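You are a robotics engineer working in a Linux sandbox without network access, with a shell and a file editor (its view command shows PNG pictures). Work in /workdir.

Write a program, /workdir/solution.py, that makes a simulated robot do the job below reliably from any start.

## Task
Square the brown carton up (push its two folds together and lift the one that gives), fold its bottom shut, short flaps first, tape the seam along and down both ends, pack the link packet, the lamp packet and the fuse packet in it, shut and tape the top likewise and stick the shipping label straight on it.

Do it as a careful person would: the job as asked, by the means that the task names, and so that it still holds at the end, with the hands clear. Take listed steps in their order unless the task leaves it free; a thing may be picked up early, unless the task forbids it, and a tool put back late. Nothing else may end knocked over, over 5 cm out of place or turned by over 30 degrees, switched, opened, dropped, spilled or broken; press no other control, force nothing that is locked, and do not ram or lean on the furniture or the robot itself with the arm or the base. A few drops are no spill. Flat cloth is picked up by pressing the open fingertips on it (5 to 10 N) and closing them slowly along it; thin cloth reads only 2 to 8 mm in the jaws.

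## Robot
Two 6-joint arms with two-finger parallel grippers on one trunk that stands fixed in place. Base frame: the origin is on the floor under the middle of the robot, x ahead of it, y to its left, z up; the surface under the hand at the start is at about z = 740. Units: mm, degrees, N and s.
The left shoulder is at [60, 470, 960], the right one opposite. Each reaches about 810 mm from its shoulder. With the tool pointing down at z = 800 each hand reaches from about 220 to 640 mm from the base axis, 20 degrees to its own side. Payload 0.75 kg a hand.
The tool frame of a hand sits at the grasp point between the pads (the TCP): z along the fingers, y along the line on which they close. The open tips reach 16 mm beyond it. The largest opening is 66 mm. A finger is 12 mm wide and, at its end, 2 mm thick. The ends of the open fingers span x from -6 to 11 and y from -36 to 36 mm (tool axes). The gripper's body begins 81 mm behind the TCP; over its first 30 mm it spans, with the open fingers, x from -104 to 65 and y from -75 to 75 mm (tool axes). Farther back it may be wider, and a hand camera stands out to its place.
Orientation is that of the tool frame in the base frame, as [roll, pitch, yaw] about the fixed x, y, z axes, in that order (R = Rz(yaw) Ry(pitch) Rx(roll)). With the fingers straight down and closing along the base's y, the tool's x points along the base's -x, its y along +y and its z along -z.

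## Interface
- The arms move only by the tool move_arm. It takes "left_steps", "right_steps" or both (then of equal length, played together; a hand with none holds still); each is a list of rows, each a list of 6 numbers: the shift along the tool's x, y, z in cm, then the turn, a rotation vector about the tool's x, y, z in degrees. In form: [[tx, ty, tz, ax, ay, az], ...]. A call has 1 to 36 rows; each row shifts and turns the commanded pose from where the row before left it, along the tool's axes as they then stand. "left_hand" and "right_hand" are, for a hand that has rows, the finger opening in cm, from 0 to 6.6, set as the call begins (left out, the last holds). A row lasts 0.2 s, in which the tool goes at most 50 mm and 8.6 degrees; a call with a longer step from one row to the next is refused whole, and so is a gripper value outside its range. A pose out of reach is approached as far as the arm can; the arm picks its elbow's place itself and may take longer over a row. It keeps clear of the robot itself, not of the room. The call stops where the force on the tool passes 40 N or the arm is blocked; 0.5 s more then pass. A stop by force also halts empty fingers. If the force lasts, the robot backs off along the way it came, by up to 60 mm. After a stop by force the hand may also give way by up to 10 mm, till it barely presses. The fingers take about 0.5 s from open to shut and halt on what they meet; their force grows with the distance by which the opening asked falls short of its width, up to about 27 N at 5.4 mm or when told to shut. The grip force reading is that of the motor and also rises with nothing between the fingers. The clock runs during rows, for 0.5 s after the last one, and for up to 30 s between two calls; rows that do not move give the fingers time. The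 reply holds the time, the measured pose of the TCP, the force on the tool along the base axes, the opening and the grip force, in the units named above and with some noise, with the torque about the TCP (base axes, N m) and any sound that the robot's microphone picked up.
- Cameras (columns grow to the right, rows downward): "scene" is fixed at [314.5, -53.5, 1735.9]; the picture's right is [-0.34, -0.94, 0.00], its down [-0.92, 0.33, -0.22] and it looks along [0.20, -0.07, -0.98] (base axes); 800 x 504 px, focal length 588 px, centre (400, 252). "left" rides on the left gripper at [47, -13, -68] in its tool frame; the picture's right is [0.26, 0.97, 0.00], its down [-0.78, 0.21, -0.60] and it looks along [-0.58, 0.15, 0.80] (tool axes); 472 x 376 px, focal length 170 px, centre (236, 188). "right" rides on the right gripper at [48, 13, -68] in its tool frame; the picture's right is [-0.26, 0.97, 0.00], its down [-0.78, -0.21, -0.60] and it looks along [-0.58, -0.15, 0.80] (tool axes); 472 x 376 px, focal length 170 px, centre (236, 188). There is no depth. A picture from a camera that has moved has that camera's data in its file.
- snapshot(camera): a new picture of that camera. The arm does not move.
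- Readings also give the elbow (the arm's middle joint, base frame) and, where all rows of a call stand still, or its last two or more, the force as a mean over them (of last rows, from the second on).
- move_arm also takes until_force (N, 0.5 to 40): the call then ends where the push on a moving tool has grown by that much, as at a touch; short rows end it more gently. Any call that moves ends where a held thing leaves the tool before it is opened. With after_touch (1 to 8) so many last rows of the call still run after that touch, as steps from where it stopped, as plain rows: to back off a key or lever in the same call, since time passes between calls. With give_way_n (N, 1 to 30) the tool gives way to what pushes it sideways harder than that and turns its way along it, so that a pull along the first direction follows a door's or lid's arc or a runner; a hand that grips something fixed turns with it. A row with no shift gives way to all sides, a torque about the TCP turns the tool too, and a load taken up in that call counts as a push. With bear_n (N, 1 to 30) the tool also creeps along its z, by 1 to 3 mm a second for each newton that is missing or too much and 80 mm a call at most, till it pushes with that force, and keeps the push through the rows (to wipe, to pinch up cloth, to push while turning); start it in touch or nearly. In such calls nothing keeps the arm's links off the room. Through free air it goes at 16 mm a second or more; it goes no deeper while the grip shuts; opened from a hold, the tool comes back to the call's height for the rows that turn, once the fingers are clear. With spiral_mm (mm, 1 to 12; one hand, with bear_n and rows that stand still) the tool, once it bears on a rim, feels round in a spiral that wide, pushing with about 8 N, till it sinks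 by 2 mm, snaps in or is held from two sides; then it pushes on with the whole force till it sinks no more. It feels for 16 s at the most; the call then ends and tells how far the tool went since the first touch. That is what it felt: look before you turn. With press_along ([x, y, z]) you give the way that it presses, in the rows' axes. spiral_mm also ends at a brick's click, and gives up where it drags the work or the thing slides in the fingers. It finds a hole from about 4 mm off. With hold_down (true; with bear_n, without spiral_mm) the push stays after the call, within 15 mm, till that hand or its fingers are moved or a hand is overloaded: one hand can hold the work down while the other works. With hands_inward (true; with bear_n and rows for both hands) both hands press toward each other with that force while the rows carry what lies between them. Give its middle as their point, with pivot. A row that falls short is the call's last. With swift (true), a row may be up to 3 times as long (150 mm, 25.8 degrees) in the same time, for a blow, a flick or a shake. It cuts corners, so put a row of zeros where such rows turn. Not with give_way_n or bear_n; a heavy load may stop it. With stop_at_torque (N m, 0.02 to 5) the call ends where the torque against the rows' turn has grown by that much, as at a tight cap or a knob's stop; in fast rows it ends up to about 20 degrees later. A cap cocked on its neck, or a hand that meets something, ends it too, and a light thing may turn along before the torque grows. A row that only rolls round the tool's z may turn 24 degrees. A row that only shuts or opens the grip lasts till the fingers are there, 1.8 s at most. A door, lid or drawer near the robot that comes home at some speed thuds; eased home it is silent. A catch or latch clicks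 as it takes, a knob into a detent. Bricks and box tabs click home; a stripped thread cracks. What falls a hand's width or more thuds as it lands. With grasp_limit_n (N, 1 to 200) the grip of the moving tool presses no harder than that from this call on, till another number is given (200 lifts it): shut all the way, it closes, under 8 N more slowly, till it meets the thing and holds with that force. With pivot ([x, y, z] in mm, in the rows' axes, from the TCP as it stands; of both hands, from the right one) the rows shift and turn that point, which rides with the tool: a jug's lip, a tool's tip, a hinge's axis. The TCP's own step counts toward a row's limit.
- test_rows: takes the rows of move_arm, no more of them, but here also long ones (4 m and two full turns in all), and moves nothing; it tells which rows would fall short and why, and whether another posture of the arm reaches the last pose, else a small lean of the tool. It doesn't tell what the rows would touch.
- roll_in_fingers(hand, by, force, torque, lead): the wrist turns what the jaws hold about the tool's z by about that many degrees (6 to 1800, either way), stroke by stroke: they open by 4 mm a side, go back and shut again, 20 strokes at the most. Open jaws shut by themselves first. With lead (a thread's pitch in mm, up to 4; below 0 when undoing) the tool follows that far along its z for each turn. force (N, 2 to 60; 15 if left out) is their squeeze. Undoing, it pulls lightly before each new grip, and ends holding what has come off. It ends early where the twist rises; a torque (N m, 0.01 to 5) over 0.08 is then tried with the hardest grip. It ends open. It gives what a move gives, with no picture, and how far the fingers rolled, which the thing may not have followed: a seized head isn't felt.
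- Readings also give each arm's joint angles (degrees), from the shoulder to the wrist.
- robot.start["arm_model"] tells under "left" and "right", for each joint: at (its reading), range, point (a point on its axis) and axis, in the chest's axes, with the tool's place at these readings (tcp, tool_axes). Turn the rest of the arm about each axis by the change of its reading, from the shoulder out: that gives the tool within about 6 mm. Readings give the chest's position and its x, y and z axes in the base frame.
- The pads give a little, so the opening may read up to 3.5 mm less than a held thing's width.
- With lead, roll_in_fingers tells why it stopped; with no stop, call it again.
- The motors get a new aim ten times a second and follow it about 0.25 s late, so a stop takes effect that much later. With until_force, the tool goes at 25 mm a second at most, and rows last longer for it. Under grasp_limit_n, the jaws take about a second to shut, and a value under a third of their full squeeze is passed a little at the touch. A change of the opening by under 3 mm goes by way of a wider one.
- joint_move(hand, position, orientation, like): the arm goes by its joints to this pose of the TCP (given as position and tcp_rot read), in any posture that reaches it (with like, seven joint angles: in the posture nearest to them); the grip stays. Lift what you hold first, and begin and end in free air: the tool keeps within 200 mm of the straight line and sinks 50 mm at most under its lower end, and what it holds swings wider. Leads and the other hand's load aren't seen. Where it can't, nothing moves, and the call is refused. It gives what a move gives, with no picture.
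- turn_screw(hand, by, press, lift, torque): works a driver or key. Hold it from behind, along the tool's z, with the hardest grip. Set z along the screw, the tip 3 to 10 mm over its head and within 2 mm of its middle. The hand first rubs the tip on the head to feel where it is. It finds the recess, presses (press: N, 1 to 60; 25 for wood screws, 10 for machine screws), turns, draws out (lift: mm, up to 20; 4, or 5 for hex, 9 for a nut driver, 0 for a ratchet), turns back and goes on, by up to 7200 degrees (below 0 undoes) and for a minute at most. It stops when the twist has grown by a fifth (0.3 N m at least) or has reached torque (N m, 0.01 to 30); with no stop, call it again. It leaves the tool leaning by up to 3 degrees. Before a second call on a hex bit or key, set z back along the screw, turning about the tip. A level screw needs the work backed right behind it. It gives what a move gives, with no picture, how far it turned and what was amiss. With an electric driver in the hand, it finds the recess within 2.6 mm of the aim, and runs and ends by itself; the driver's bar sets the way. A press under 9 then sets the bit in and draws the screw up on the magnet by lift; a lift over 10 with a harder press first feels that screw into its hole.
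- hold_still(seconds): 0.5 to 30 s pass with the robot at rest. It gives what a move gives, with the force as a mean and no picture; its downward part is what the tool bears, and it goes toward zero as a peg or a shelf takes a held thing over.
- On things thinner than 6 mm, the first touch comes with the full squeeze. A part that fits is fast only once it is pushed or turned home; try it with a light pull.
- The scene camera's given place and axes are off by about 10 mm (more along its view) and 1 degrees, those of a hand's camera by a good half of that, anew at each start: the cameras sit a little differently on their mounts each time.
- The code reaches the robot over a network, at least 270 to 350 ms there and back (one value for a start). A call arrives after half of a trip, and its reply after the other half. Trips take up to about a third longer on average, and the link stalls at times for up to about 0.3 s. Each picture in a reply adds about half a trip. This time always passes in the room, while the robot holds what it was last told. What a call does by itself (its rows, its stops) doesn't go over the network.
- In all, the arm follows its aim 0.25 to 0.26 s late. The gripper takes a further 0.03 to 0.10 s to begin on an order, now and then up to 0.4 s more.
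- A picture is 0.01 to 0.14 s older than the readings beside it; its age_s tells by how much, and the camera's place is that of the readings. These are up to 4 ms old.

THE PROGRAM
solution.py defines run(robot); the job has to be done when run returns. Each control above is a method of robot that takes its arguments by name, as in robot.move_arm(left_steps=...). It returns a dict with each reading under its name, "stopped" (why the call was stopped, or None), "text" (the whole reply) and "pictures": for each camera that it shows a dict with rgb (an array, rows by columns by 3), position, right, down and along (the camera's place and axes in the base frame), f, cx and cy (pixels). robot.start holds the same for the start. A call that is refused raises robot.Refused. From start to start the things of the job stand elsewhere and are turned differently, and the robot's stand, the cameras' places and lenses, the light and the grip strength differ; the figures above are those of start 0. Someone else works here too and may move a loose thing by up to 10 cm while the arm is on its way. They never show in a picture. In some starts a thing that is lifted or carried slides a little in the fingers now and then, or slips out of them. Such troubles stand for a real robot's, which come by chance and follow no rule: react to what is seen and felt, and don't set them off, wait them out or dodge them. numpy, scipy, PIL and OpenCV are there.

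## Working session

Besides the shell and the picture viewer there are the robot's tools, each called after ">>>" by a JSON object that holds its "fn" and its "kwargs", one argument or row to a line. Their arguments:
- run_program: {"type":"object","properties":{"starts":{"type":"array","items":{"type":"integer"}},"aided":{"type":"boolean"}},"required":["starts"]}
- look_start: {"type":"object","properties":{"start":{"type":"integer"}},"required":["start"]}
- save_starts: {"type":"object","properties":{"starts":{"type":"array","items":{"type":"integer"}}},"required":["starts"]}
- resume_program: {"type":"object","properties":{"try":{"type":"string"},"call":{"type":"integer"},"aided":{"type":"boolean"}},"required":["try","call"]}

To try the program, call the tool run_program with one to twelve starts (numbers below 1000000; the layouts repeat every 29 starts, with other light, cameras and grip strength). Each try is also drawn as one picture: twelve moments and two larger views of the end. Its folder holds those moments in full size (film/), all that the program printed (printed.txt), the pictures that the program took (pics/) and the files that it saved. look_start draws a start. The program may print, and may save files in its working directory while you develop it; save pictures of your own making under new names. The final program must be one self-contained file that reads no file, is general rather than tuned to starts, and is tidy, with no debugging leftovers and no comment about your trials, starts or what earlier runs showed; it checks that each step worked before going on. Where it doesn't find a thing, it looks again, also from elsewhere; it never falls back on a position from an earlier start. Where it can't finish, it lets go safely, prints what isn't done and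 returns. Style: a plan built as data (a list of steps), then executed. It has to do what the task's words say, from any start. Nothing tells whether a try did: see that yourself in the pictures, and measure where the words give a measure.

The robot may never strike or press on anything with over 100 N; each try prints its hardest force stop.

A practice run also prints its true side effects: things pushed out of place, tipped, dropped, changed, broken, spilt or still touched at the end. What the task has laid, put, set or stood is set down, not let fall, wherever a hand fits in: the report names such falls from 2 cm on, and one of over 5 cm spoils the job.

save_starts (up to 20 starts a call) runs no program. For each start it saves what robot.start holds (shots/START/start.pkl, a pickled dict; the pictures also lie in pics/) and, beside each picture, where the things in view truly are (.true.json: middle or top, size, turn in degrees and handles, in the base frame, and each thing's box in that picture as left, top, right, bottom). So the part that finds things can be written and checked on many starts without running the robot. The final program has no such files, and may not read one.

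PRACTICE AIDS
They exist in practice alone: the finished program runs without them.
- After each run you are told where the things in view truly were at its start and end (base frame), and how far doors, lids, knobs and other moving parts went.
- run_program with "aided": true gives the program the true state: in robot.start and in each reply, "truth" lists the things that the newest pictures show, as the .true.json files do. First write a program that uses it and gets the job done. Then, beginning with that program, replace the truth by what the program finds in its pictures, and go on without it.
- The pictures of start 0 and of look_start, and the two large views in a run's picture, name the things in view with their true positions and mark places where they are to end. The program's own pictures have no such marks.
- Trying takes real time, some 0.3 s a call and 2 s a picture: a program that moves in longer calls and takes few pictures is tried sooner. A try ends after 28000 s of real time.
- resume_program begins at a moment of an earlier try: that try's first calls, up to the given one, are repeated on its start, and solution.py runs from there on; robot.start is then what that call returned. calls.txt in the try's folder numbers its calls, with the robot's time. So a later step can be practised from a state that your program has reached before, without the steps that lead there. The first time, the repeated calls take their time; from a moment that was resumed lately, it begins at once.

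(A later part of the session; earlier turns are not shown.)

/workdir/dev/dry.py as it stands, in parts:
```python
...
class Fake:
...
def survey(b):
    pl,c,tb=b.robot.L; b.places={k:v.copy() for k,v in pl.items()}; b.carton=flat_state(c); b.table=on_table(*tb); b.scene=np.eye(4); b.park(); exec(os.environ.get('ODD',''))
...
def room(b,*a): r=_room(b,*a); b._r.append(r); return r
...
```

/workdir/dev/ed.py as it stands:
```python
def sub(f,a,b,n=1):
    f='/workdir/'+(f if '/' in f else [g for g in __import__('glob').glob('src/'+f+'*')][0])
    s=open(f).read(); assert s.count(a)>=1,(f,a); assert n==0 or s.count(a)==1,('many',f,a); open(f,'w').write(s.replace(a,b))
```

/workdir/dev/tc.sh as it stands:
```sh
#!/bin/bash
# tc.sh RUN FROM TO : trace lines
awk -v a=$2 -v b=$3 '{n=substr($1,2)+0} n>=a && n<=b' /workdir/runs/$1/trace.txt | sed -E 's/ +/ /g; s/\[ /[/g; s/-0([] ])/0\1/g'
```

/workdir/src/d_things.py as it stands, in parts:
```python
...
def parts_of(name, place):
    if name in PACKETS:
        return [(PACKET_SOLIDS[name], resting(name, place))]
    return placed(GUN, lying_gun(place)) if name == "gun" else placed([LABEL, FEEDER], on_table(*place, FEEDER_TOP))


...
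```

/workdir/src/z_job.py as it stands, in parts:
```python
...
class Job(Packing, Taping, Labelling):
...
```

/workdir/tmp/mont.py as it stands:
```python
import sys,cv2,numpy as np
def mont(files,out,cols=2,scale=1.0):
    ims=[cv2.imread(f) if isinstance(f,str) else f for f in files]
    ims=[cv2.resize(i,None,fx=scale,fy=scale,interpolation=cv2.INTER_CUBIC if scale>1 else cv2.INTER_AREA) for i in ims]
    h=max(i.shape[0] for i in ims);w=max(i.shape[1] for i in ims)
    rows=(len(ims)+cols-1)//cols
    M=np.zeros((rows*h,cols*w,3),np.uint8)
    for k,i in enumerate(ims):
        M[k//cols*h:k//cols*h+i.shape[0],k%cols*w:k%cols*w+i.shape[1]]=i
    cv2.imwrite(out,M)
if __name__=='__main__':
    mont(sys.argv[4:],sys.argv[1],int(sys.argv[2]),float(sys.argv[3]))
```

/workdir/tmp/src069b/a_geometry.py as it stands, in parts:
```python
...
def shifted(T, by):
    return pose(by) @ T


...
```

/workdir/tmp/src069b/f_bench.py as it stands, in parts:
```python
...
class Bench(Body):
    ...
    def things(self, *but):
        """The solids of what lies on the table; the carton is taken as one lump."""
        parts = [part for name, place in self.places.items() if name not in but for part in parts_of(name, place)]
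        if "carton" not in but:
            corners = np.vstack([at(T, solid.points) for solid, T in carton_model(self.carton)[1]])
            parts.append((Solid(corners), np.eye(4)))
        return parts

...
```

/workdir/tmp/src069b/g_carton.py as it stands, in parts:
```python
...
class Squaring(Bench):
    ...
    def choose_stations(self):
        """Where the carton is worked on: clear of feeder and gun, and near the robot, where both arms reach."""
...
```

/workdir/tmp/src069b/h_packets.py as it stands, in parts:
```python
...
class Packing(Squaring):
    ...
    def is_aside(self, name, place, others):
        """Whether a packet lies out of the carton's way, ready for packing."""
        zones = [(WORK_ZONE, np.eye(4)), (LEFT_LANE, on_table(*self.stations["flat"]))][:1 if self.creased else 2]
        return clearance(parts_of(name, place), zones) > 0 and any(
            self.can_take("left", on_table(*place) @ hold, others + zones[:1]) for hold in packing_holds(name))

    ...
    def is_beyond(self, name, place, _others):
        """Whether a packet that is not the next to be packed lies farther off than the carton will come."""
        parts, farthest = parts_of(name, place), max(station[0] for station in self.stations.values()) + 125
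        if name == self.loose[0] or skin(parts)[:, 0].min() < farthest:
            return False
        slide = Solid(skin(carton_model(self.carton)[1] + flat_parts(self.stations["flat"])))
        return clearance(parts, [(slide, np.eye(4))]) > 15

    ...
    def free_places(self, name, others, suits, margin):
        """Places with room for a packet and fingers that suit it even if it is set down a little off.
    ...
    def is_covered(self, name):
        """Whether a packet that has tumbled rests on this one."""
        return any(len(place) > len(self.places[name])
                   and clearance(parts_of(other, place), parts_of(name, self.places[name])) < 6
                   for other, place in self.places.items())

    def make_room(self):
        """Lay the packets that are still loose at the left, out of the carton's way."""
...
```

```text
truly, parts that move: brown carton left bottom flap turns from 90 (shut) to 0 (open) degrees: 0 at the start, 0 to 112.5 on the way, 89.7 at the end; brown carton front bottom flap turns from 90 (shut) to 0 (open) degrees: 0 at the start, 0 to 90.4 on the way, 90 at the end; brown carton left wall turns from 90 (shut) to 0 (open) degrees: 2 at the start, 2 to 135 on the way, 88.9 at the end; brown carton back bottom flap turns from 90 (shut) to 0 (open) degrees: 0 at the start, 0 to 90.3 on the way, 89.7 at the end; brown carton back wall turns from 90 (shut) to 0 (open) degrees: 178 at the start, 45 to 178 on the way, 91.1 at the end; brown carton left top flap turns from 90 (shut) to 0 (open) degrees: 0 at the start, 0 to 109.9 on the way, 89.9 at the end; brown carton front top flap turns from 90 (shut) to 0 (open) degrees: 0 at the start, -1.9 to 90.3 on the way, 90.1 at the end; brown carton back top flap turns from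 90 (shut) to 0 (open) degrees: 0 at the start, -0.5 to 90.4 on the way, 90.2 at the end
The carton is packed, taped and labelled.

start 238: the program ran to its end; ended at 993 s after 548 calls; force stops 0; side effects: none; picture: runs/071_start238/film.png
truly, at the start (base frame, mm): brown carton middle [420.0, -140.0, 742.0], turned -90.0 degrees; link packet middle [428.0, 64.0, 757.0], turned -68.0 degrees; brown carton inside top [378.0, -140.0, 813.0], turned -90.0 degrees; lamp packet middle [398.0, 224.0, 759.0], turned -66.0 degrees; fuse packet middle [302.0, 61.0, 755.0], turned -161.0 degrees; shipping label middle [573.0, 90.0, 815.0], turned -90.0 degrees; brown carton left bottom flap middle [340.0, -110.0, 748.0], turned to 0.0 degrees (shut 90.0, open 0.0); brown carton front bottom flap middle [336.0, -140.0, 742.0], turned to 0.0 degrees (shut 90.0, open 0.0); brown carton left wall middle [420.0, -110.0, 748.0], turned to 2.0 degrees (shut 90.0, open 0.0); brown carton back bottom flap middle [336.0, -280.0, 751.0], turned to 0.0 degrees (shut 90.0, open 0.0); brown carton back wall middle [420.0, -280.0, 751.0], turned to 178.0 degrees (shut 90.0, open 0.0); label feeder middle [606.0, 90.0, 777.0], turned -90.0 degrees; brown carton left top flap middle [500.0, -110.0, 748.0], turned to 0.0 degrees (shut 90.0, open 0.0); brown carton front top flap middle [504.0, -140.0, 742.0], turned to 0.0 degrees (shut 90.0, open 0.0); brown carton back top flap middle [504.0, -280.0, 751.0], turned to 0.0 degrees (shut 90.0, open 0.0)
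truly, at the end (base frame, mm): brown carton middle [445.0, -173.0, 790.0], turned -93.0 degrees; shipping label middle [336.0, -168.0, 840.0], turned 177.0 degrees; red tape gun middle [469.0, -507.0, 769.0], turned 11.0 degrees; brown carton right wall middle [368.0, -272.0, 790.0], turned to 89.2 degrees (shut 90.0, open 0.0); brown carton right top flap middle [369.0, -237.0, 834.0], turned to 89.8 degrees (shut 90.0, open 0.0); brown carton back top flap middle [337.0, -170.0, 838.0], turned to 90.1 degrees (shut 90.0, open 0.0); brown carton front top flap middle [409.0, -171.0, 838.0], turned to 89.5 degrees (shut 90.0, open 0.0)
truly, parts that move: brown carton left bottom flap turns from 90 (shut) to 0 (open) degrees: 0 at the start, 0 to 109.7 on the way, 89.7 at the end; brown carton front bottom flap turns from 90 (shut) to 0 (open) degrees: 0 at the start, -0.1 to 90.4 on the way, 90 at the end; brown carton left wall turns from 90 (shut) to 0 (open) degrees: 2 at the start, 2 to 135 on the way, 89.2 at the end; brown carton back bottom flap turns from 90 (shut) to 0 (open) degrees: 0 at the start, -0.3 to 90.3 on the way, 90 at the end; brown carton back wall turns from 90 (shut) to 0 (open) degrees: 178 at the start, 45 to 178 on the way, 90.8 at the end; brown carton left top flap turns from 90 (shut) to 0 (open) degrees: 0 at the start, 0 to 112 on the way, 89.8 at the end; brown carton front top flap turns from 90 (shut) to 0 (open) degrees: 0 at the start, -1.5 to 90.3 on the way, 89.5 at the end; brown carton back top flap turns from 90 (shut) to 0 (open) degrees: 0 at the start, -0.8 to 90.3 on the way, 90.1 at the end
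The carton is packed, taped and labelled.

start 239: the program ran to its end; ended at 1121 s after 623 calls; force stops 0; side effects: none; picture: runs/071_start239/film.png
truly, at the start (base frame, mm): link packet middle [372.0, 25.0, 757.0], turned 34.0 degrees; brown carton inside top [527.0, -158.0, 813.0], turned -137.0 degrees; lamp packet middle [537.0, 59.0, 759.0], turned -88.0 degrees; fuse packet middle [376.0, 155.0, 755.0], turned 71.0 degrees; shipping label middle [647.0, 72.0, 815.0], turned -61.0 degrees; brown carton back wall middle [455.0, -285.0, 751.0], turned to 178.0 degrees (shut 90.0, open 0.0); brown carton back bottom flap middle [397.0, -224.0, 751.0], turned to 0.0 degrees (shut 90.0, open 0.0); brown carton right bottom flap middle [378.0, -248.0, 744.0], turned to -0.0 degrees (shut 90.0, open 0.0); brown carton back top flap middle [512.0, -346.0, 751.0], turned to 0.0 degrees (shut 90.0, open 0.0); brown carton front bottom flap middle [499.0, -128.0, 742.0], turned to 0.0 degrees (shut 90.0, open 0.0); brown carton left wall middle [578.0, -168.0, 748.0], turned to 2.0 degrees (shut 90.0, open 0.0); brown carton left bottom flap middle [523.0, -110.0, 748.0], turned to 0.0 degrees (shut 90.0, open 0.0); brown carton front top flap middle [614.0, -250.0, 742.0], turned to 0.0 degrees (shut 90.0, open 0.0); brown carton left top flap middle [633.0, -226.0, 748.0], turned to 0.0 degrees (shut 90.0, open 0.0); red tape gun middle [495.0, -523.0, 769.0], turned 4.0 degrees; label feeder middle [676.0, 88.0, 777.0], turned -61.0 degrees
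truly, at the end (base frame, mm): brown carton middle [460.0, -144.0, 790.0], turned -66.0 degrees; shipping label middle [361.0, -187.0, 840.0], turned -155.0 degrees; red tape gun middle [495.0, -523.0, 769.0], turned 5.0 degrees; brown carton right top flap middle [420.0, -234.0, 834.0], turned to 89.8 degrees (shut 90.0, open 0.0); brown carton right wall middle [435.0, -267.0, 790.0], turned to 89.0 degrees (shut 90.0, open 0.0); brown carton back top flap middle [362.0, -189.0, 838.0], turned to 90.1 degrees (shut 90.0, open 0.0); brown carton back wall middle [329.0, -203.0, 790.0], turned to 91.0 degrees (shut 90.0, open 0.0)
truly, parts that move: brown carton back wall turns from 90 (shut) to 0 (open) degrees: 178 at the start, 45 to 178 on the way, 91 at the end; brown carton back bottom flap turns from 90 (shut) to 0 (open) degrees: 0 at the start, 0 to 90.4 on the way, 90 at the end; brown carton right bottom flap turns from 90 (shut) to 0 (open) degrees: -0 at the start, -0 to 120 on the way, 89.7 at the end; brown carton back top flap turns from 90 (shut) to 0 (open) degrees: 0 at the start, -0.4 to 90.3 on the way, 90.1 at the end; brown carton front bottom flap turns from 90 (shut) to 0 (open) degrees: 0 at the start, -1 to 90.4 on the way, 90 at the end; brown carton left wall turns from 90 (shut) to 0 (open) degrees: 2 at the start, 2 to 135 on the way, 89 at the end; brown carton left bottom flap turns from 90 (shut) to 0 (open) degrees: 0 at the start, 0 to 113.1 on the way, 89.7 at the end; brown carton front top flap turns from 90 (shut) to 0 (open) degrees: 0 at the start, -0.9 to 90.3 on the way, 90.2 at the end
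Trying to pack the lamp packet: the lamp packet is not in the fingers.
The carton is packed, taped and labelled.

start 240: the program ran to its end; ended at 1083 s after 595 calls; force stops 3, the hardest at 43 N; side effects: none; picture: runs/071_start240/film.png
truly, at the start (base frame, mm): link packet middle [356.0, 18.0, 757.0], turned 134.0 degrees; brown carton inside top [428.0, -190.0, 813.0], turned -90.0 degrees; lamp packet middle [530.0, 101.0, 759.0], turned 161.0 degrees; fuse packet middle [353.0, 155.0, 755.0], turned -119.0 degrees; shipping label middle [623.0, 40.0, 815.0], turned -90.0 degrees; brown carton back bottom flap middle [386.0, -330.0, 751.0], turned to 0.0 degrees (shut 90.0, open 0.0); brown carton front bottom flap middle [386.0, -190.0, 742.0], turned to 0.0 degrees (shut 90.0, open 0.0); brown carton back wall middle [470.0, -330.0, 751.0], turned to 178.0 degrees (shut 90.0, open 0.0); brown carton left bottom flap middle [390.0, -160.0, 748.0], turned to 0.0 degrees (shut 90.0, open 0.0); brown carton left wall middle [470.0, -160.0, 748.0], turned to 2.0 degrees (shut 90.0, open 0.0); brown carton back top flap middle [554.0, -330.0, 751.0], turned to 0.0 degrees (shut 90.0, open 0.0); brown carton front top flap middle [554.0, -190.0, 742.0], turned to 0.0 degrees (shut 90.0, open 0.0); brown carton left top flap middle [550.0, -160.0, 748.0], turned to 0.0 degrees (shut 90.0, open 0.0); red tape gun middle [514.0, -556.0, 769.0], turned 10.0 degrees
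truly, at the end (base frame, mm): brown carton middle [460.0, -174.0, 790.0], turned -93.0 degrees; shipping label middle [354.0, -168.0, 840.0], turned 177.0 degrees; red tape gun middle [516.0, -555.0, 769.0], turned 11.0 degrees; brown carton right wall middle [383.0, -274.0, 790.0], turned to 88.4 degrees (shut 90.0, open 0.0); brown carton right top flap middle [384.0, -238.0, 834.0], turned to 89.9 degrees (shut 90.0, open 0.0); brown carton back top flap middle [352.0, -172.0, 838.0], turned to 90.3 degrees (shut 90.0, open 0.0); brown carton front top flap middle [425.0, -172.0, 838.0], turned to 90.1 degrees (shut 90.0, open 0.0)
truly, parts that move: brown carton back bottom flap turns from 90 (shut) to 0 (open) degrees: 0 at the start, 0 to 90.3 on the way, 90 at the end; brown carton front bottom flap turns from 90 (shut) to 0 (open) degrees: 0 at the start, -0.6 to 90.3 on the way, 90 at the end; brown carton back wall turns from 90 (shut) to 0 (open) degrees: 178 at the start, 45 to 178 on the way, 91.6 at the end; brown carton left bottom flap turns from 90 (shut) to 0 (open) degrees: 0 at the start, 0 to 110.9 on the way, 89.7 at the end; brown carton left wall turns from 90 (shut) to 0 (open) degrees: 2 at the start, 2 to 135 on the way, 88.4 at the end; brown carton back top flap turns from 90 (shut) to 0 (open) degrees: 0 at the start, -0.2 to 90.4 on the way, 90.3 at the end; brown carton front top flap turns from 90 (shut) to 0 (open) degrees: 0 at the start, -1.2 to 90.4 on the way, 90.1 at the end; brown carton left top flap turns from 90 (shut) to 0 (open) degrees: 0 at the start, 0 to 110.8 on the way, 89.9 at the end
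Trying to look the table over: a move was stopped: stopped in row 6 (left hand): the force on the tool passed its limit at 43 N (the readings are from after the stop); the commanded pose is now the measured one.
Trying to pack the link packet: a move was stopped: stopped in row 5 (left hand): the held thing left the tool; the commanded pose is now the measured one.
The carton is packed, taped and labelled.

start 241: the program ran to its end; ended at 955 s after 519 calls; force stops 0; side effects: none; picture: runs/071_start241/film.png
truly, at the start (base frame, mm): brown carton middle [415.0, -190.0, 742.0], turned -20.0 degrees; link packet middle [493.0, 200.0, 757.0], turned 118.0 degrees; brown carton inside top [400.0, -230.0, 813.0], turned -20.0 degrees; lamp packet middle [379.0, 19.0, 759.0], turned 14.0 degrees; fuse packet middle [360.0, 242.0, 755.0], turned 156.0 degrees; shipping label middle [550.0, 69.0, 815.0], turned -117.0 degrees; brown carton back bottom flap middle [517.0, -318.0, 751.0], turned to 0.0 degrees (shut 90.0, open 0.0); brown carton front bottom flap middle [386.0, -269.0, 742.0], turned to 0.0 degrees (shut 90.0, open 0.0); brown carton left bottom flap middle [359.0, -255.0, 748.0], turned to 0.0 degrees (shut 90.0, open 0.0); brown carton back wall middle [546.0, -239.0, 751.0], turned to 178.0 degrees (shut 90.0, open 0.0); brown carton left wall middle [386.0, -180.0, 748.0], turned to 2.0 degrees (shut 90.0, open 0.0); red tape gun middle [502.0, -490.0, 769.0], turned 5.0 degrees; brown carton back top flap middle [575.0, -160.0, 751.0], turned to 0.0 degrees (shut 90.0, open 0.0); brown carton left top flap middle [414.0, -105.0, 748.0], turned to 0.0 degrees (shut 90.0, open 0.0); brown carton front top flap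 middle [444.0, -112.0, 742.0], turned to 0.0 degrees (shut 90.0, open 0.0); label feeder middle [579.0, 54.0, 777.0], turned -117.0 degrees
truly, at the end (base frame, mm): brown carton middle [445.0, -175.0, 790.0], turned -92.0 degrees; shipping label middle [340.0, -169.0, 840.0], turned 178.0 degrees; red tape gun middle [511.0, -492.0, 769.0], turned 5.0 degrees; brown carton right wall middle [370.0, -275.0, 790.0], turned to 88.8 degrees (shut 90.0, open 0.0); brown carton right top flap middle [371.0, -240.0, 834.0], turned to 89.9 degrees (shut 90.0, open 0.0); brown carton back top flap middle [337.0, -174.0, 838.0], turned to 90.2 degrees (shut 90.0, open 0.0); brown carton front top flap middle [410.0, -173.0, 838.0], turned to 90.2 degrees (shut 90.0, open 0.0)
truly, parts that move: brown carton back bottom flap turns from 90 (shut) to 0 (open) degrees: 0 at the start, 0 to 90.3 on the way, 90 at the end; brown carton front bottom flap turns from 90 (shut) to 0 (open) degrees: 0 at the start, 0 to 90.4 on the way, 90 at the end; brown carton left bottom flap turns from 90 (shut) to 0 (open) degrees: 0 at the start, 0 to 109 on the way, 89.7 at the end; brown carton back wall turns from 90 (shut) to 0 (open) degrees: 178 at the start, 45 to 178 on the way, 91.2 at the end; brown carton left wall turns from 90 (shut) to 0 (open) degrees: 2 at the start, 2 to 135 on the way, 88.8 at the end; brown carton back top flap turns from 90 (shut) to 0 (open) degrees: 0 at the start, -0.3 to 90.4 on the way, 90.2 at the end; brown carton left top flap turns from 90 (shut) to 0 (open) degrees: 0 at the start, 0 to 111.5 on the way, 89.9 at the end; brown carton front top flap turns from 90 (shut) to 0 (open) degrees: 0 at the start, -1.4 to 90.3 on the way, 90.2 at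 the end
The carton is packed, taped and labelled.

start 242: the program ran to its end; ended at 966 s after 524 calls; force stops 0; side effects: none; picture: runs/071_start242/film.png
truly, at the start (base frame, mm): brown carton middle [411.0, -174.0, 742.0], turned -113.0 degrees; link packet middle [381.0, 52.0, 757.0], turned 133.0 degrees; brown carton inside top [372.0, -157.0, 813.0], turned -113.0 degrees; lamp packet middle [527.0, 128.0, 759.0], turned -160.0 degrees; fuse packet middle [390.0, 245.0, 755.0], turned -112.0 degrees; shipping label middle [615.0, 95.0, 815.0], turned -97.0 degrees; brown carton left wall middle [423.0, -146.0, 748.0], turned to 2.0 degrees (shut 90.0, open 0.0); brown carton left bottom flap middle [349.0, -114.0, 748.0], turned to 0.0 degrees (shut 90.0, open 0.0); brown carton front bottom flap middle [334.0, -140.0, 742.0], turned to 0.0 degrees (shut 90.0, open 0.0); brown carton left top flap middle [496.0, -178.0, 748.0], turned to 0.0 degrees (shut 90.0, open 0.0); brown carton front top flap middle [487.0, -207.0, 742.0], turned to 0.0 degrees (shut 90.0, open 0.0); brown carton back wall middle [355.0, -302.0, 751.0], turned to 178.0 degrees (shut 90.0, open 0.0); brown carton back bottom flap middle [278.0, -269.0, 751.0], turned to 0.0 degrees (shut 90.0, open 0.0); brown carton back top flap middle [432.0, -335.0, 751.0], turned to 0.0 degrees (shut 90.0, open 0.0); label feeder middle [647.0, 91.0, 777.0], turned -97.0 degrees; red tape gun middle [491.0, -501.0, 769.0], turned 6.0 degrees
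truly, at the end (base frame, mm): brown carton middle [448.0, -173.0, 790.0], turned -90.0 degrees; shipping label middle [344.0, -172.0, 840.0], turned -180.0 degrees; red tape gun middle [490.0, -496.0, 769.0], turned 8.0 degrees; brown carton right wall middle [376.0, -275.0, 790.0], turned to 89.6 degrees (shut 90.0, open 0.0); brown carton right top flap middle [376.0, -239.0, 834.0], turned to 89.9 degrees (shut 90.0, open 0.0); brown carton back top flap middle [340.0, -174.0, 838.0], turned to 90.2 degrees (shut 90.0, open 0.0); brown carton front top flap middle [413.0, -173.0, 838.0], turned to 90.1 degrees (shut 90.0, open 0.0); brown carton back wall middle [305.0, -174.0, 790.0], turned to 90.4 degrees (shut 90.0, open 0.0)
truly, parts that move: brown carton left wall turns from 90 (shut) to 0 (open) degrees: 2 at the start, 2 to 135 on the way, 89.6 at the end; brown carton left bottom flap turns from 90 (shut) to 0 (open) degrees: 0 at the start, 0 to 113.2 on the way, 89.7 at the end; brown carton front bottom flap turns from 90 (shut) to 0 (open) degrees: 0 at the start, -0.1 to 90.4 on the way, 90 at the end; brown carton left top flap turns from 90 (shut) to 0 (open) degrees: 0 at the start, 0 to 111.1 on the way, 89.9 at the end; brown carton front top flap turns from 90 (shut) to 0 (open) degrees: 0 at the start, -1.2 to 90.4 on the way, 90.1 at the end; brown carton back wall turns from 90 (shut) to 0 (open) degrees: 178 at the start, 45 to 178 on the way, 90.4 at the end; brown carton back bottom flap turns from 90 (shut) to 0 (open) degrees: 0 at the start, 0 to 90.4 on the way, 90 at the end; brown carton back top flap turns from 90 (shut) to 0 (open) degrees: 0 at the start, -0.2 to 90.4 on the way, 90.2 at the end
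The carton is packed, taped and labelled.
```

```bash
cd /workdir; for r in runs/071_*; do echo "== $r"; cut -c1-220 $r/printed.txt; done
```

```text
== runs/071_start231
Trying to lay the packets aside: there is no way to move the packets aside.
Trying to lay the packets aside: there is no way to move the packets aside.
Trying to lay the packets aside: there is no way to move the packets aside.
Trying to lay the packets aside: there is no way to move the packets aside.
Not done: lay the packets aside; square the carton up; shut and tape its bottom; turn it over; pack the link packet; pack the lamp packet; pack the fuse packet; shut and tape its top; lay the label on; press the label on
== runs/071_start232
The carton is packed, taped and labelled.
== runs/071_start233
Trying to shut and tape its bottom: tape is missing on the right end.
The carton is packed, taped and labelled.
== runs/071_start234
The carton is packed, taped and labelled.
== runs/071_start235
Trying to shut and tape its bottom: tape is missing on the left end.
The carton is packed, taped and labelled.
== runs/071_start236
Trying to pack the fuse packet: the fuse packet has moved.
The carton is packed, taped and labelled.
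== runs/071_start237
The carton is packed, taped and labelled.
== runs/071_start238
The carton is packed, taped and labelled.
== runs/071_start239
Trying to pack the lamp packet: the lamp packet is not in the fingers.
The carton is packed, taped and labelled.
== runs/071_start240
Trying to look the table over: a move was stopped: stopped in row 6 (left hand): the force on the tool passed its limit at 43 N (the readings are from after the stop); the commanded pose is now the measured one.
Trying to pack the link packet: a move was stopped: stopped in row 5 (left hand): the held thing left the tool; the commanded pose is now the measured one.
The carton is packed, taped and labelled.
== runs/071_start241
The carton is packed, taped and labelled.
== runs/071_start242
The carton is packed, taped and labelled.
```

```bash
cd /workdir; cp solution.py tmp/solution_071.py; mkdir -p tmp/src071; cp src/*.py tmp/src071/; ls runs/071_start240 runs/071_start240/film; head -40 runs/071_start240/calls.txt | tr '\n' ';'; ls runs/071_start240/pics | grep png | head -20 | tr '\n' ' '; python - <<'E'
import cv2,glob,numpy as np
ims=[]
for r in sorted(glob.glob('/workdir/runs/071_*')):
    f=sorted(glob.glob(r+'/pics/*scene.png'))[-1]; im=cv2.imread(f); im=cv2.resize(im,(500,315),interpolation=cv2.INTER_AREA)
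    cv2.putText(im,r[-3:],(3,16),0,.6,(0,255,255),2); ims.append(im)
cv2.imwrite('/workdir/tmp/m.png',np.vstack([np.hstack(ims[i:i+4]) for i in (0,4,8)]))
E
```

```text
runs/071_start240:
calls.txt
film
film.png
pics
printed.txt
solution.py

runs/071_start240/film:
00_0s.png
01_200s.png
02_431s.png
03_603s.png
04_681s.png
05_728s.png
06_771s.png
07_821s.png
08_934s.png
09_998s.png
10_1035s.png
11_1083s.png
1 0.9 s joint_move;2 1.9 s joint_move;3 3.9 s move_arm;4 5.2 s hold_still;5 6.2 s move_arm;6 8.1 s move_arm;7 9.3 s move_arm;8 11.4 s move_arm;9 12.4 s joint_move;10 13.5 s joint_move;11 15.4 s move_arm;12 16.8 s hold_still;13 17.8 s move_arm;14 19.2 s move_arm;15 20.2 s move_arm;16 22.3 s move_arm;17 23.3 s joint_move;18 24.4 s joint_move;19 28.0 s move_arm;20 28.3 s snapshot;21 28.9 s snapshot;22 29.4 s snapshot;23 34.4 s move_arm;24 34.7 s snapshot;25 38.3 s move_arm;26 38.6 s snapshot;27 41.7 s move_arm;28 42.0 s snapshot;29 47.2 s move_arm;30 47.5 s snapshot;31 53.2 s move_arm;32 53.5 s snapshot;33 56.7 s move_arm;34 57.1 s snapshot;35 62.4 s move_arm;36 66.2 s move_arm;37 66.5 s snapshot;38 71.2 s move_arm;39 71.5 s snapshot;40 77.0 s move_arm;000_left.png 000_right.png 000_scene.png 025_scene.png 026_left.png 027_right.png 030_left.png 032_left.png 035_left.png 038_left.png 041_left.png 043_left.png 047_right.png 050_right.png 053_right.png 056_right.png 059_right.png 061_right.png 064_scene.png 065_left.png 
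```

View /workdir/tmp/m.png

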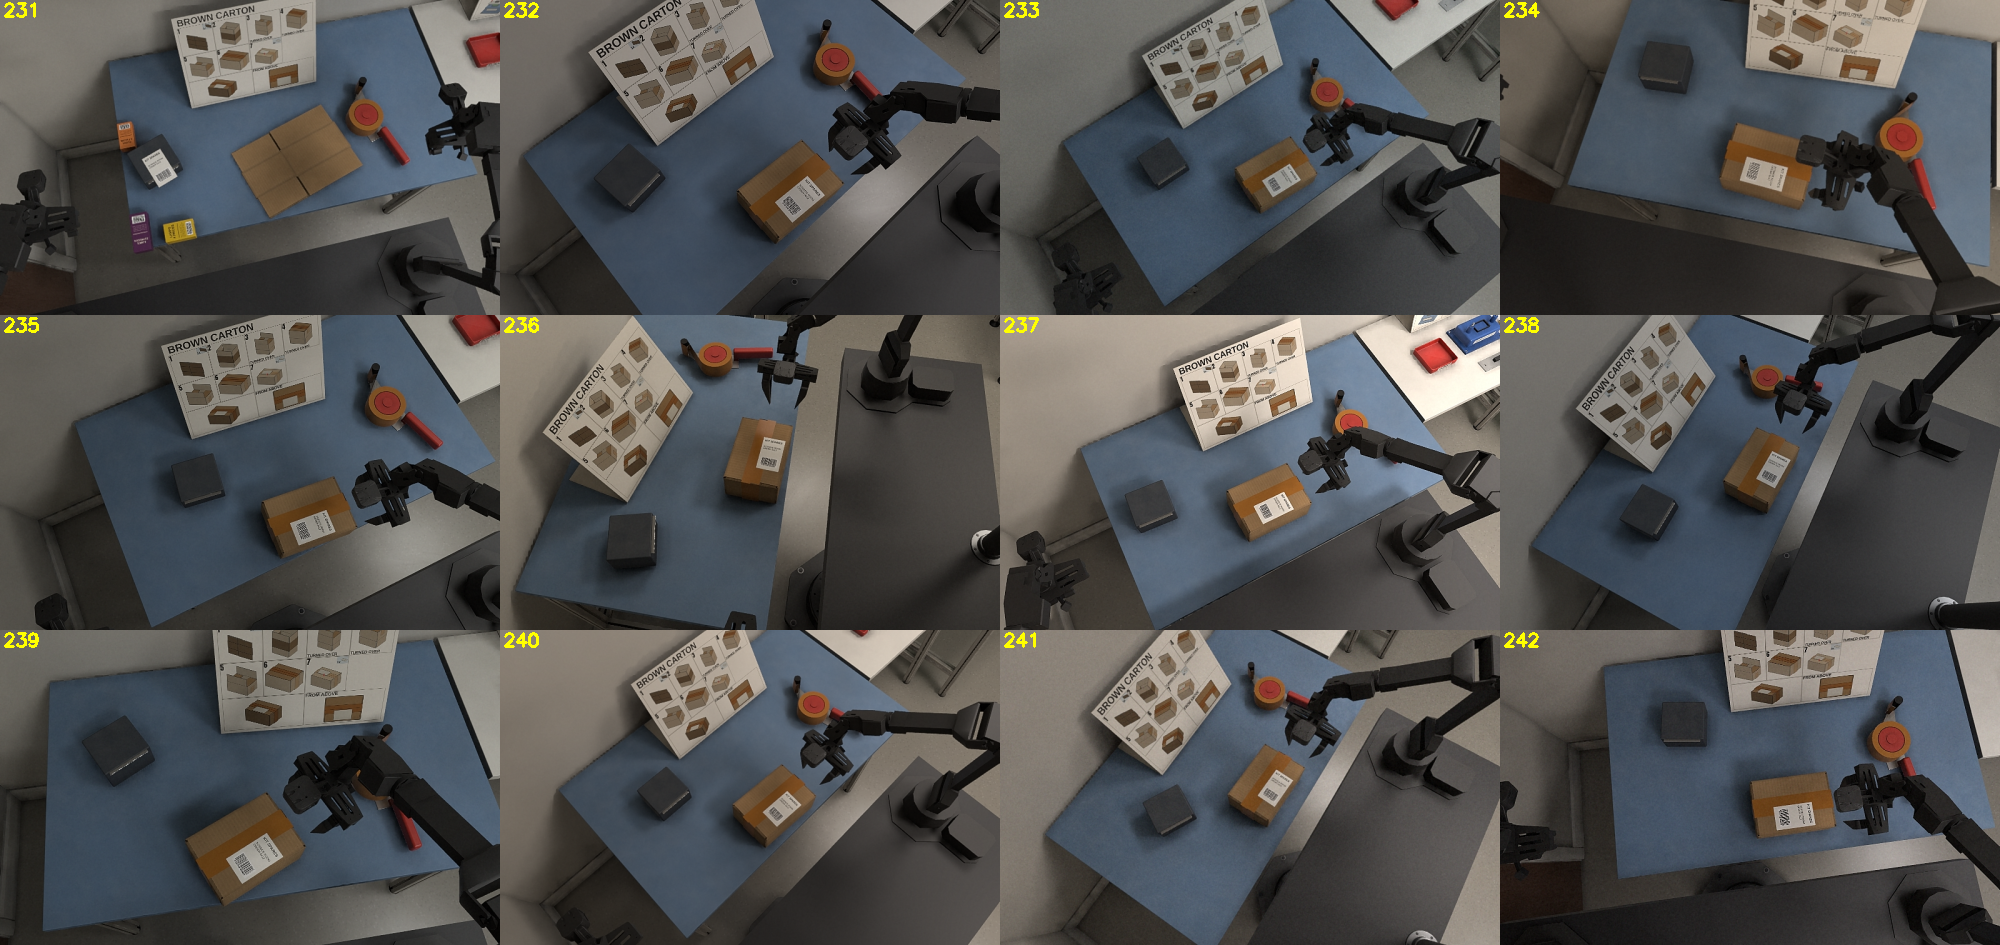

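```bash
cd /workdir; cat runs/071_start240/pics/000_left.json | tr -d ' \n' | cut -c1-500; echo; cat runs/071_start240/pics/000_right.json | tr -d ' \n' | cut -c1-300; echo; python - <<'E'
import sys; sys.path.insert(0,'/workdir/dev')
from lib import *
for r in ('066_start153','068_start182','071_start240'):
    j=json.load(open(f'runs/{r}/pics/000_left.json')); print(r,j.get('position'))
s=pickle.load(open('shots/8/start.pkl','rb')); print({k:v for k,v in s.items() if k.startswith(('left','right'))})
a=cv2.imread('runs/071_start240/film/00_0s.png'); b=cv2.imread('runs/071_start240/pics/000_scene.png'); c=cv2.imread('runs/071_start240/pics/025_scene.png')
cv2.imwrite('tmp/m.png',np.hstack([cv2.resize(i,(int(i.shape[1]*400/i.shape[0]),400)) for i in (a,b,c)]))
E
dev/tc.sh 066_start153 1 5; dev/tc.sh 068_start182 1 5; grep -h "\[3\] stopped\|look the table" runs/0[5-7]*/log.txt runs/0[5-7]*/printed.txt | grep -v ^STEP | cut -c1-150
```

```text
{"position":[230.8,605.1,1048.8],"right":[-0.2554,0.9668,0.0001],"down":[0.7803,0.2061,0.5904],"along":[0.5708,0.1508,-0.8071],"f":170.0,"cx":236.0,"cy":188.0,"age_s":0.04}

{"position":[330.9,-262.9,1090.6],"right":[0.2545,0.967,-0.0098],"down":[0.7826,-0.2,0.5895],"along":[0.5681,-0.1577,-0.8077],"f":170.0,"cx":236.0,"cy":188.0,"age_s":0.027}

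066_start153 [235.1, 47.0, 1125.3]
068_start182 [228.6, 73.6, 1131.4]
071_start240 [230.8, 605.1, 1048.8]
{'left_position': [332.8, 116.7, 1029.6], 'left_tcp_rot': [179.3, -0.6, 179.7], 'left_ft_force': [-0.2, -0.2, 0.7], 'left_moment': [-0.02, -0.02, -0.03], 'left_gripper_width': 65.9, 'left_finger_force': 0.0, 'left_joint angles': [52.3, 18.0, 0.0, 71.5, 0.0, 91.4, 51.9], 'left_elbow': [151.0, 352.2, 1227.2], 'right_position': [366.4, -200.2, 1035.2], 'right_tcp_rot': [-179.5, -0.6, -179.8], 'right_ft_force': [-0.1, -0.2, -0.7], 'right_moment': [-0.04, -0.03, -0.01], 'right_gripper_width': 65.9, 'right_finger_force': 0.0, 'right_joint angles': [41.4, 10.1, 0.0, 81.8, 0.1, 88.9, 41.1], 'right_elbow': [143.1, -397.0, 1244.9]}
[3] follow:333 l [326 380 1006] e[1 0 2] F[6 -2 1] w66 r [326 -560 1005] e[1 0 1] F[7 -2 1] w66 
[3] follow:333 l [327 380 1006] e[2 0 2] F[5 -2 2] w66 r [325 -560 1005] e[0 0 1] F[5 -1 2] w66 
Trying to look the table over: the pictures of the flat carton do not agree.
Trying to look the table over: the pictures of the flat carton do not agree.
Trying to look the table over: the pictures of the flat carton do not agree.
Trying to look the table over: the pictures of the flat carton do not agree.
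Trying to look the table over: a move was stopped: stopped in row 6 (left hand): the force on the tool passed its limit at 43 N (the readings are from
```

View /workdir/tmp/m.png

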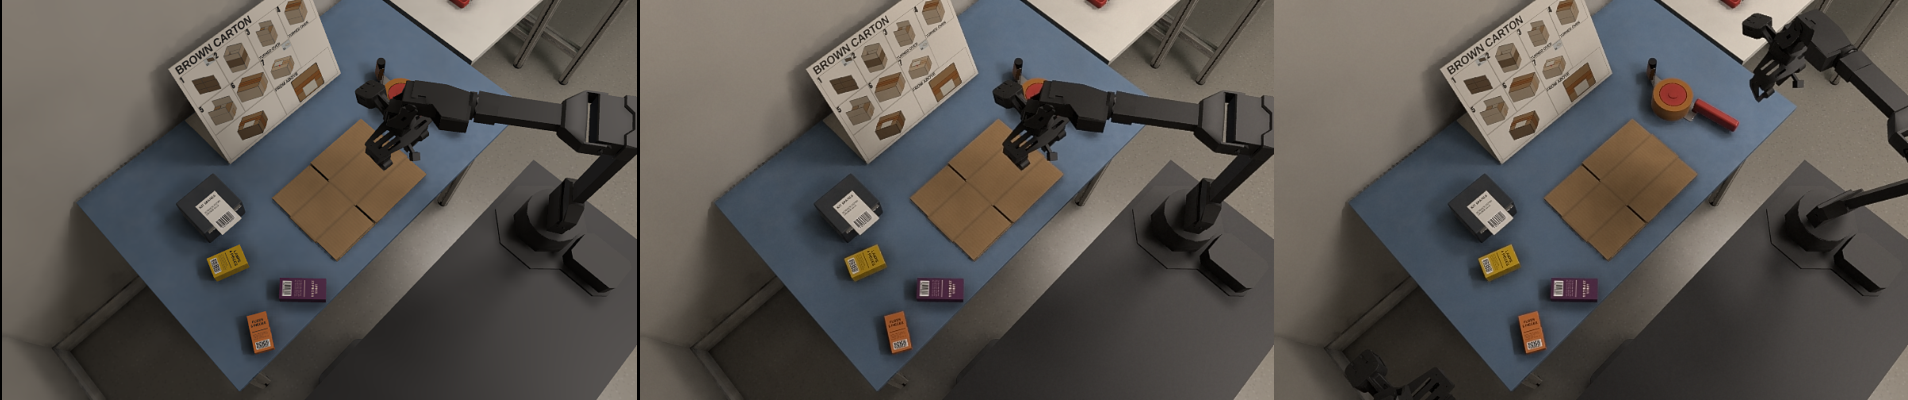

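```bash
cd /workdir; python - <<'E'
import sys; sys.path.insert(0,'/workdir/dev')
from lib import *
seen={}
for f in sorted(glob.glob('runs/0[5-7]*/pics/000_left.json'))+glob.glob('shots/*/pics/000_left.json'):
    j=json.load(open(f)); r=json.load(open(f.replace('left','right')))
    if j['position'][1]>300 or r['position'][1]<-500: seen[f.split('/')[1]]=(np.round(j['position']).tolist(),np.round(r['position']).tolist())
for k,v in seen.items(): print(k,v)
j=json.load(open('runs/071_start240/pics/000_scene.json'))
for px in ((72,438),):
    d=np.array(j['along'])+np.array(j['right'])*(px[0]-j['cx'])/j['f']+np.array(j['down'])*(px[1]-j['cy'])/j['f']; p=np.array(j['position'])
    print('corner',p+d*(80-p[2])/d[2])
ims=[cv2.imread('runs/071_start240/pics/'+n) for n in ('000_left.png','026_left.png')]; f=cv2.imread('runs/071_start240/film.png'); print(f.shape)
ims.append(f[int(f.shape[0]*.55):])
cv2.imwrite('tmp/m.png',np.hstack([cv2.resize(i,(int(i.shape[1]*376/i.shape[0]),376)) for i in ims]))
E
```

```text
058_start18 ([198.0, 650.0, 1136.0], [286.0, -97.0, 1080.0])
060_start26 ([235.0, 604.0, 1123.0], [300.0, -217.0, 1092.0])
062_start26 ([235.0, 604.0, 1123.0], [300.0, -217.0, 1092.0])
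066_start154 ([230.0, 608.0, 1063.0], [384.0, -301.0, 1080.0])
066_start155 ([222.0, 624.0, 1154.0], [349.0, -221.0, 1075.0])
066_start156 ([241.0, 598.0, 1207.0], [340.0, -208.0, 1081.0])
067_start171 ([236.0, 604.0, 1175.0], [310.0, -202.0, 1116.0])
068_start189 ([247.0, 587.0, 1108.0], [359.0, -300.0, 1099.0])
071_start235 ([216.0, 628.0, 1101.0], [278.0, -124.0, 1110.0])
071_start236 ([242.0, 596.0, 1153.0], [331.0, -228.0, 1100.0])
071_start240 ([231.0, 605.0, 1049.0], [331.0, -263.0, 1091.0])
26 ([235.0, 604.0, 1123.0], [300.0, -217.0, 1092.0])
18 ([198.0, 650.0, 1136.0], [286.0, -97.0, 1080.0])
corner [971.6 648.2  80. ]
(1000, 1280, 3)
```

View /workdir/tmp/m.png

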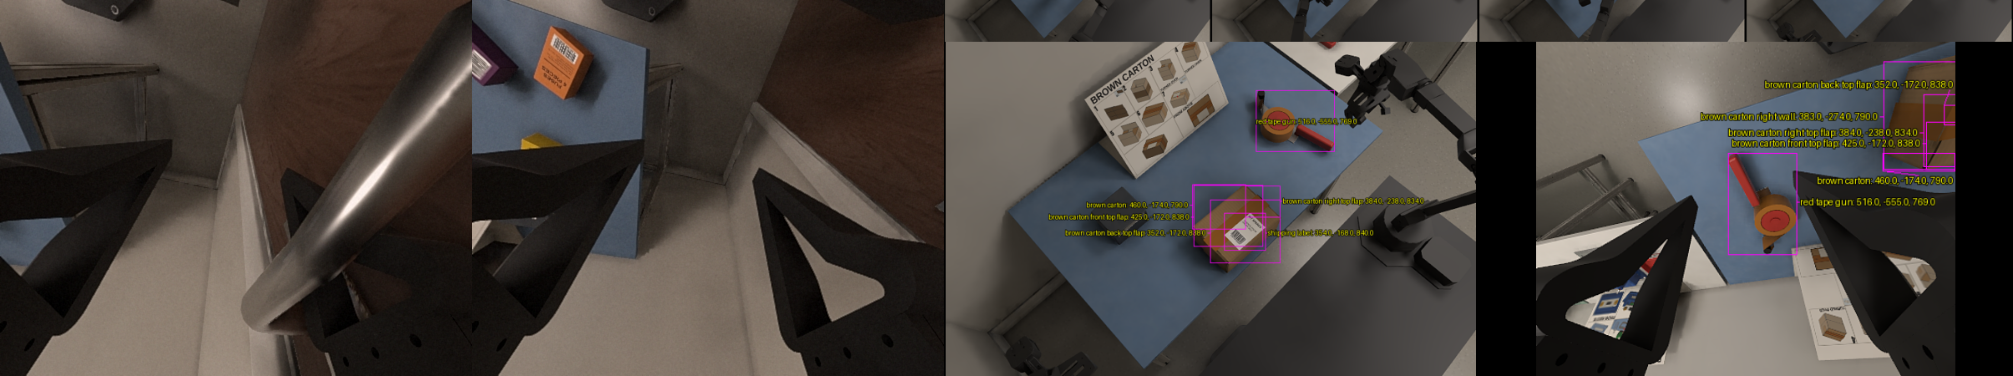

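```bash
cd /workdir; cat tmp/t_rand2.py; cat > tmp/t_231.py <<'E'
import sys,io; sys.path.insert(0,'/workdir/dev')
from dry import *
for i in range(int(sys.argv[1]),int(sys.argv[2])):
    rng=np.random.default_rng(i)
    r=Fake(28); b=r.b=Job(r); survey(b)
    b.places.update(link=np.array([378,151,-91.]),lamp=np.array([538,14,-32.]),fuse=np.array([422,-12,89.]),label=np.array([500,157,21.]))
    sh=rng.normal(0,3,3)*(1,1,0)
    for n in b.places: b.places[n]=b.places[n]+sh+rng.normal(0,1,3)
    b.table=shifted(b.table,sh+rng.normal(0,1.5,3)*(1,1,0)); b.choose_stations(); t=time.time()
    try: b.make_room(); print(' ok',round(time.time()-t))
    except Trouble as e: print(' FAIL',e,round(time.time()-t))
E
(timeout 70 python tmp/t_231.py 0 4 > tmp/d1.txt 2>&1 & timeout 70 python tmp/t_231.py 4 8 > tmp/d2.txt 2>&1; wait); cat tmp/d1.txt tmp/d2.txt; python - <<'E'
import cv2,glob,numpy as np
fs=sorted(glob.glob('/workdir/runs/071_start231/pics/*scene.png'))[2:22]; ims=[]
for f in fs:
    im=cv2.imread(f)[130:430,120:440].copy(); cv2.putText(im,f.split('/')[-1][:3],(3,16),0,.6,(0,255,255),2); ims.append(cv2.resize(im,(200,188),interpolation=cv2.INTER_AREA))
ims+=[ims[0]*0]*(20-len(ims))
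cv2.imwrite('/workdir/tmp/m.png',np.vstack([np.hstack(ims[i:i+10]) for i in (0,10)]))
E
```

```text
import sys,io; sys.path.insert(0,'/workdir/dev')
from dry import *
import dry
rng=np.random.default_rng(int(sys.argv[1])); t0=time.time()
_pick=Job.pick_packet
def pick(b,n,h,T,hold):
    b.count=getattr(b,'count',0)+1
    if b.count==b.robot.when:
        for _ in range(300):
            p=b.places[n]+np.r_[(spin(Z*rng.uniform(0,360))@X)[:2]*rng.uniform(40,100),0]; P=parts_of(n,p); S=at(inv(b.table),skin(P))
            O=b.things(n)
            if min(clearance(P,O),clearance(O,P))>20 and S[:,0].min()>5 and S[:,1].max()<-5: b.places[n]=p; b.robot.note=(b.count,n,{m:v.round().tolist() for m,v in b.places.items() if m!='gun'},b.carton[:4].round(),list(b.packed)); b.robot.state=pickle.dumps({k:v for k,v in b.__dict__.items() if k!='robot'}); return False
    return _pick(b,n,h,T,hold)
Job.pick_packet=pick
def go2(r):
    b=r.b=Job(r)
    for i,step in enumerate(PLAN[:8]):
        for tr in range(2):
            try:
                for f,*a in (step.actions if i!=3 else step.actions[:1]): f(b,*a)
                if i==3: b.creased.add(-1); b.carton=with_flaps(b.carton,-1,90)
                break
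            except Trouble as e:
                if tr or 'has moved' not in str(e): return f'FAIL {step.what} {e}'
    return 'ok %d'%b.count
while time.time()-t0<float(sys.argv[2]):
    k=int(rng.integers(29)); r=Fake(k); r.when=int(rng.integers(1,7)); r.note=None
    with contextlib.redirect_stdout(io.StringIO()): res=go2(r)
    print(k,res,r.note if res[0]=='F' else '',flush=True)
    if res[0]=='F' and r.note: open(f'/workdir/tmp/bad2_{k}_{int(time.time())%10000}.pkl','wb').write(r.state)
   link l 0 [325, 226, 0]   fuse l 20 [397, 226, 0]   lamp r 38 [405, 116, 0]   lamp l 24 [652, 243, 270] ok 16
   link l 0 [324, 227, 0]   fuse l 20 [396, 227, 0]   lamp r 38 [403, 117, 0]   lamp l 20 [650, 244, 270] ok 14
   link l 0 [325, 222, 0]   fuse l 20 [397, 222, 0]   lamp r 38 [404, 112, 0]   lamp l 24 [643, 239, 270] ok 16
   link l 0 [332, 217, 0]   fuse l 20 [404, 217, 0]   lamp r 38 [331, 87, 0]   lamp l 20 [650, 234, 90] ok 15
   link l 0 [321, 223, 0]   fuse l 20 [393, 223, 0]   lamp r 38 [401, 113, 0]   lamp l 24 [648, 240, 270] ok 15
   link l 0 [321, 220, 0]   fuse l 20 [393, 220, 0]   lamp r 38 [400, 110, 0]   lamp l 20 [639, 237, 270] ok 14
   link l 0 [327, 232, 0]   fuse l 20 [399, 232, 0]   lamp r 38 [407, 122, 0]   lamp l 20 [646, 249, 270] ok 15
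   link l 0 [321, 224, 0]   fuse l 20 [393, 224, 0]   lamp r 38 [401, 114, 0]   lamp l 20 [648, 241, 270] ok 14
```

View /workdir/tmp/m.png

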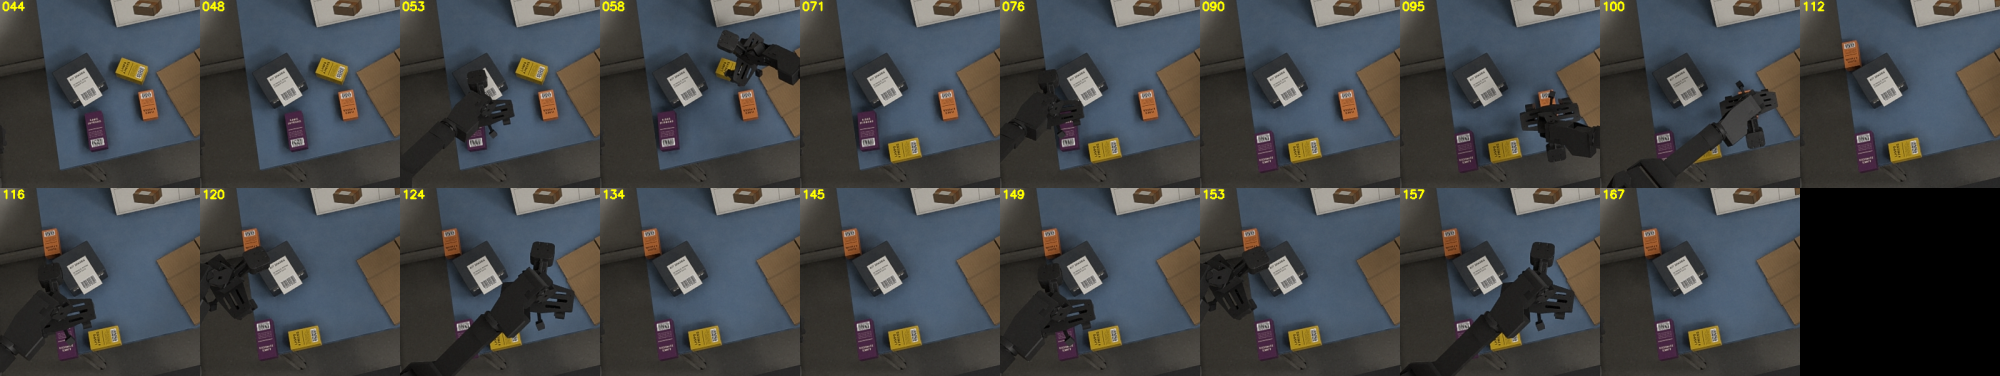

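```bash
cd /workdir; python - <<'E'
import sys; sys.path.insert(0,'dev')
from ed import sub
sub('h','''        If there is no room aside, the row there is closed up or, failing that, a packet is laid beyond the carton.
''','''        If there is no room aside, the row there is closed up, a packet is laid beyond the carton or,
        failing all that, one is laid anew so that another finds room.
''')
sub('h','''        names = sorted((name for name in levels if not self.is_covered(name))''','''        def making_way(name, place, others):
            rests = {other: self.things("carton", name, other) + parts_of(name, place)
                     for other in names if levels[other] == 1 and other != name}
            return self.is_aside(name, place, others) and any(
                next(self.free_places(other, rest, self.is_aside, 0), None) is not None for other, rest in rests.items())

        names = sorted((name for name in levels if not self.is_covered(name))''')
sub('h','''                        for side in sides if not self.is_beyond(name, self.places[name], []))
''','''                        for side in sides if not self.is_beyond(name, self.places[name], []))
            yield from ((name, making_way, 0, 0) for name in names if not levels[name])
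''')
E
cat > tmp/t_231.py <<'E'
import sys,io; sys.path.insert(0,'/workdir/dev')
from dry import *
for i in range(int(sys.argv[1]),int(sys.argv[2])):
    rng=np.random.default_rng(i)
    r=Fake(28); b=r.b=Job(r); survey(b)
    b.places.update(link=np.array([338,245,89.]),lamp=np.array([317,136,0.]),fuse=np.array([644,247,90.]),label=np.array([500,157,21.]))
    sh=rng.normal(0,3,3)*(1,1,0)
    for n in b.places: b.places[n]=b.places[n]+sh+rng.normal(0,1,3)
    b.table=shifted(b.table,sh+rng.normal(0,2,3)*(1,1,0)); b.choose_stations(); t=time.time()
    try: b.make_room(); print(' ok',round(time.time()-t),flush=True)
    except Trouble as e: print(' FAIL',e,round(time.time()-t),flush=True)
E
(timeout 70 python tmp/t_231.py 0 3 > tmp/d1.txt 2>&1 & timeout 70 python tmp/t_231.py 3 6 > tmp/d2.txt 2>&1; wait); cat tmp/d1.txt tmp/d2.txt
```

```text
   lamp l 40 [579, -6, 90] ok 10
   lamp l 40 [577, -6, 90] ok 10
   lamp l 24 [564, 31, 180] ok 10
   link l 20 [404, 217, 180]   lamp l 0 [332, 217, 0] ok 17
   lamp l 24 [561, 32, 180] ok 10
   link l 20 [392, 220, 180]   lamp l 0 [320, 220, 0] ok 17
```

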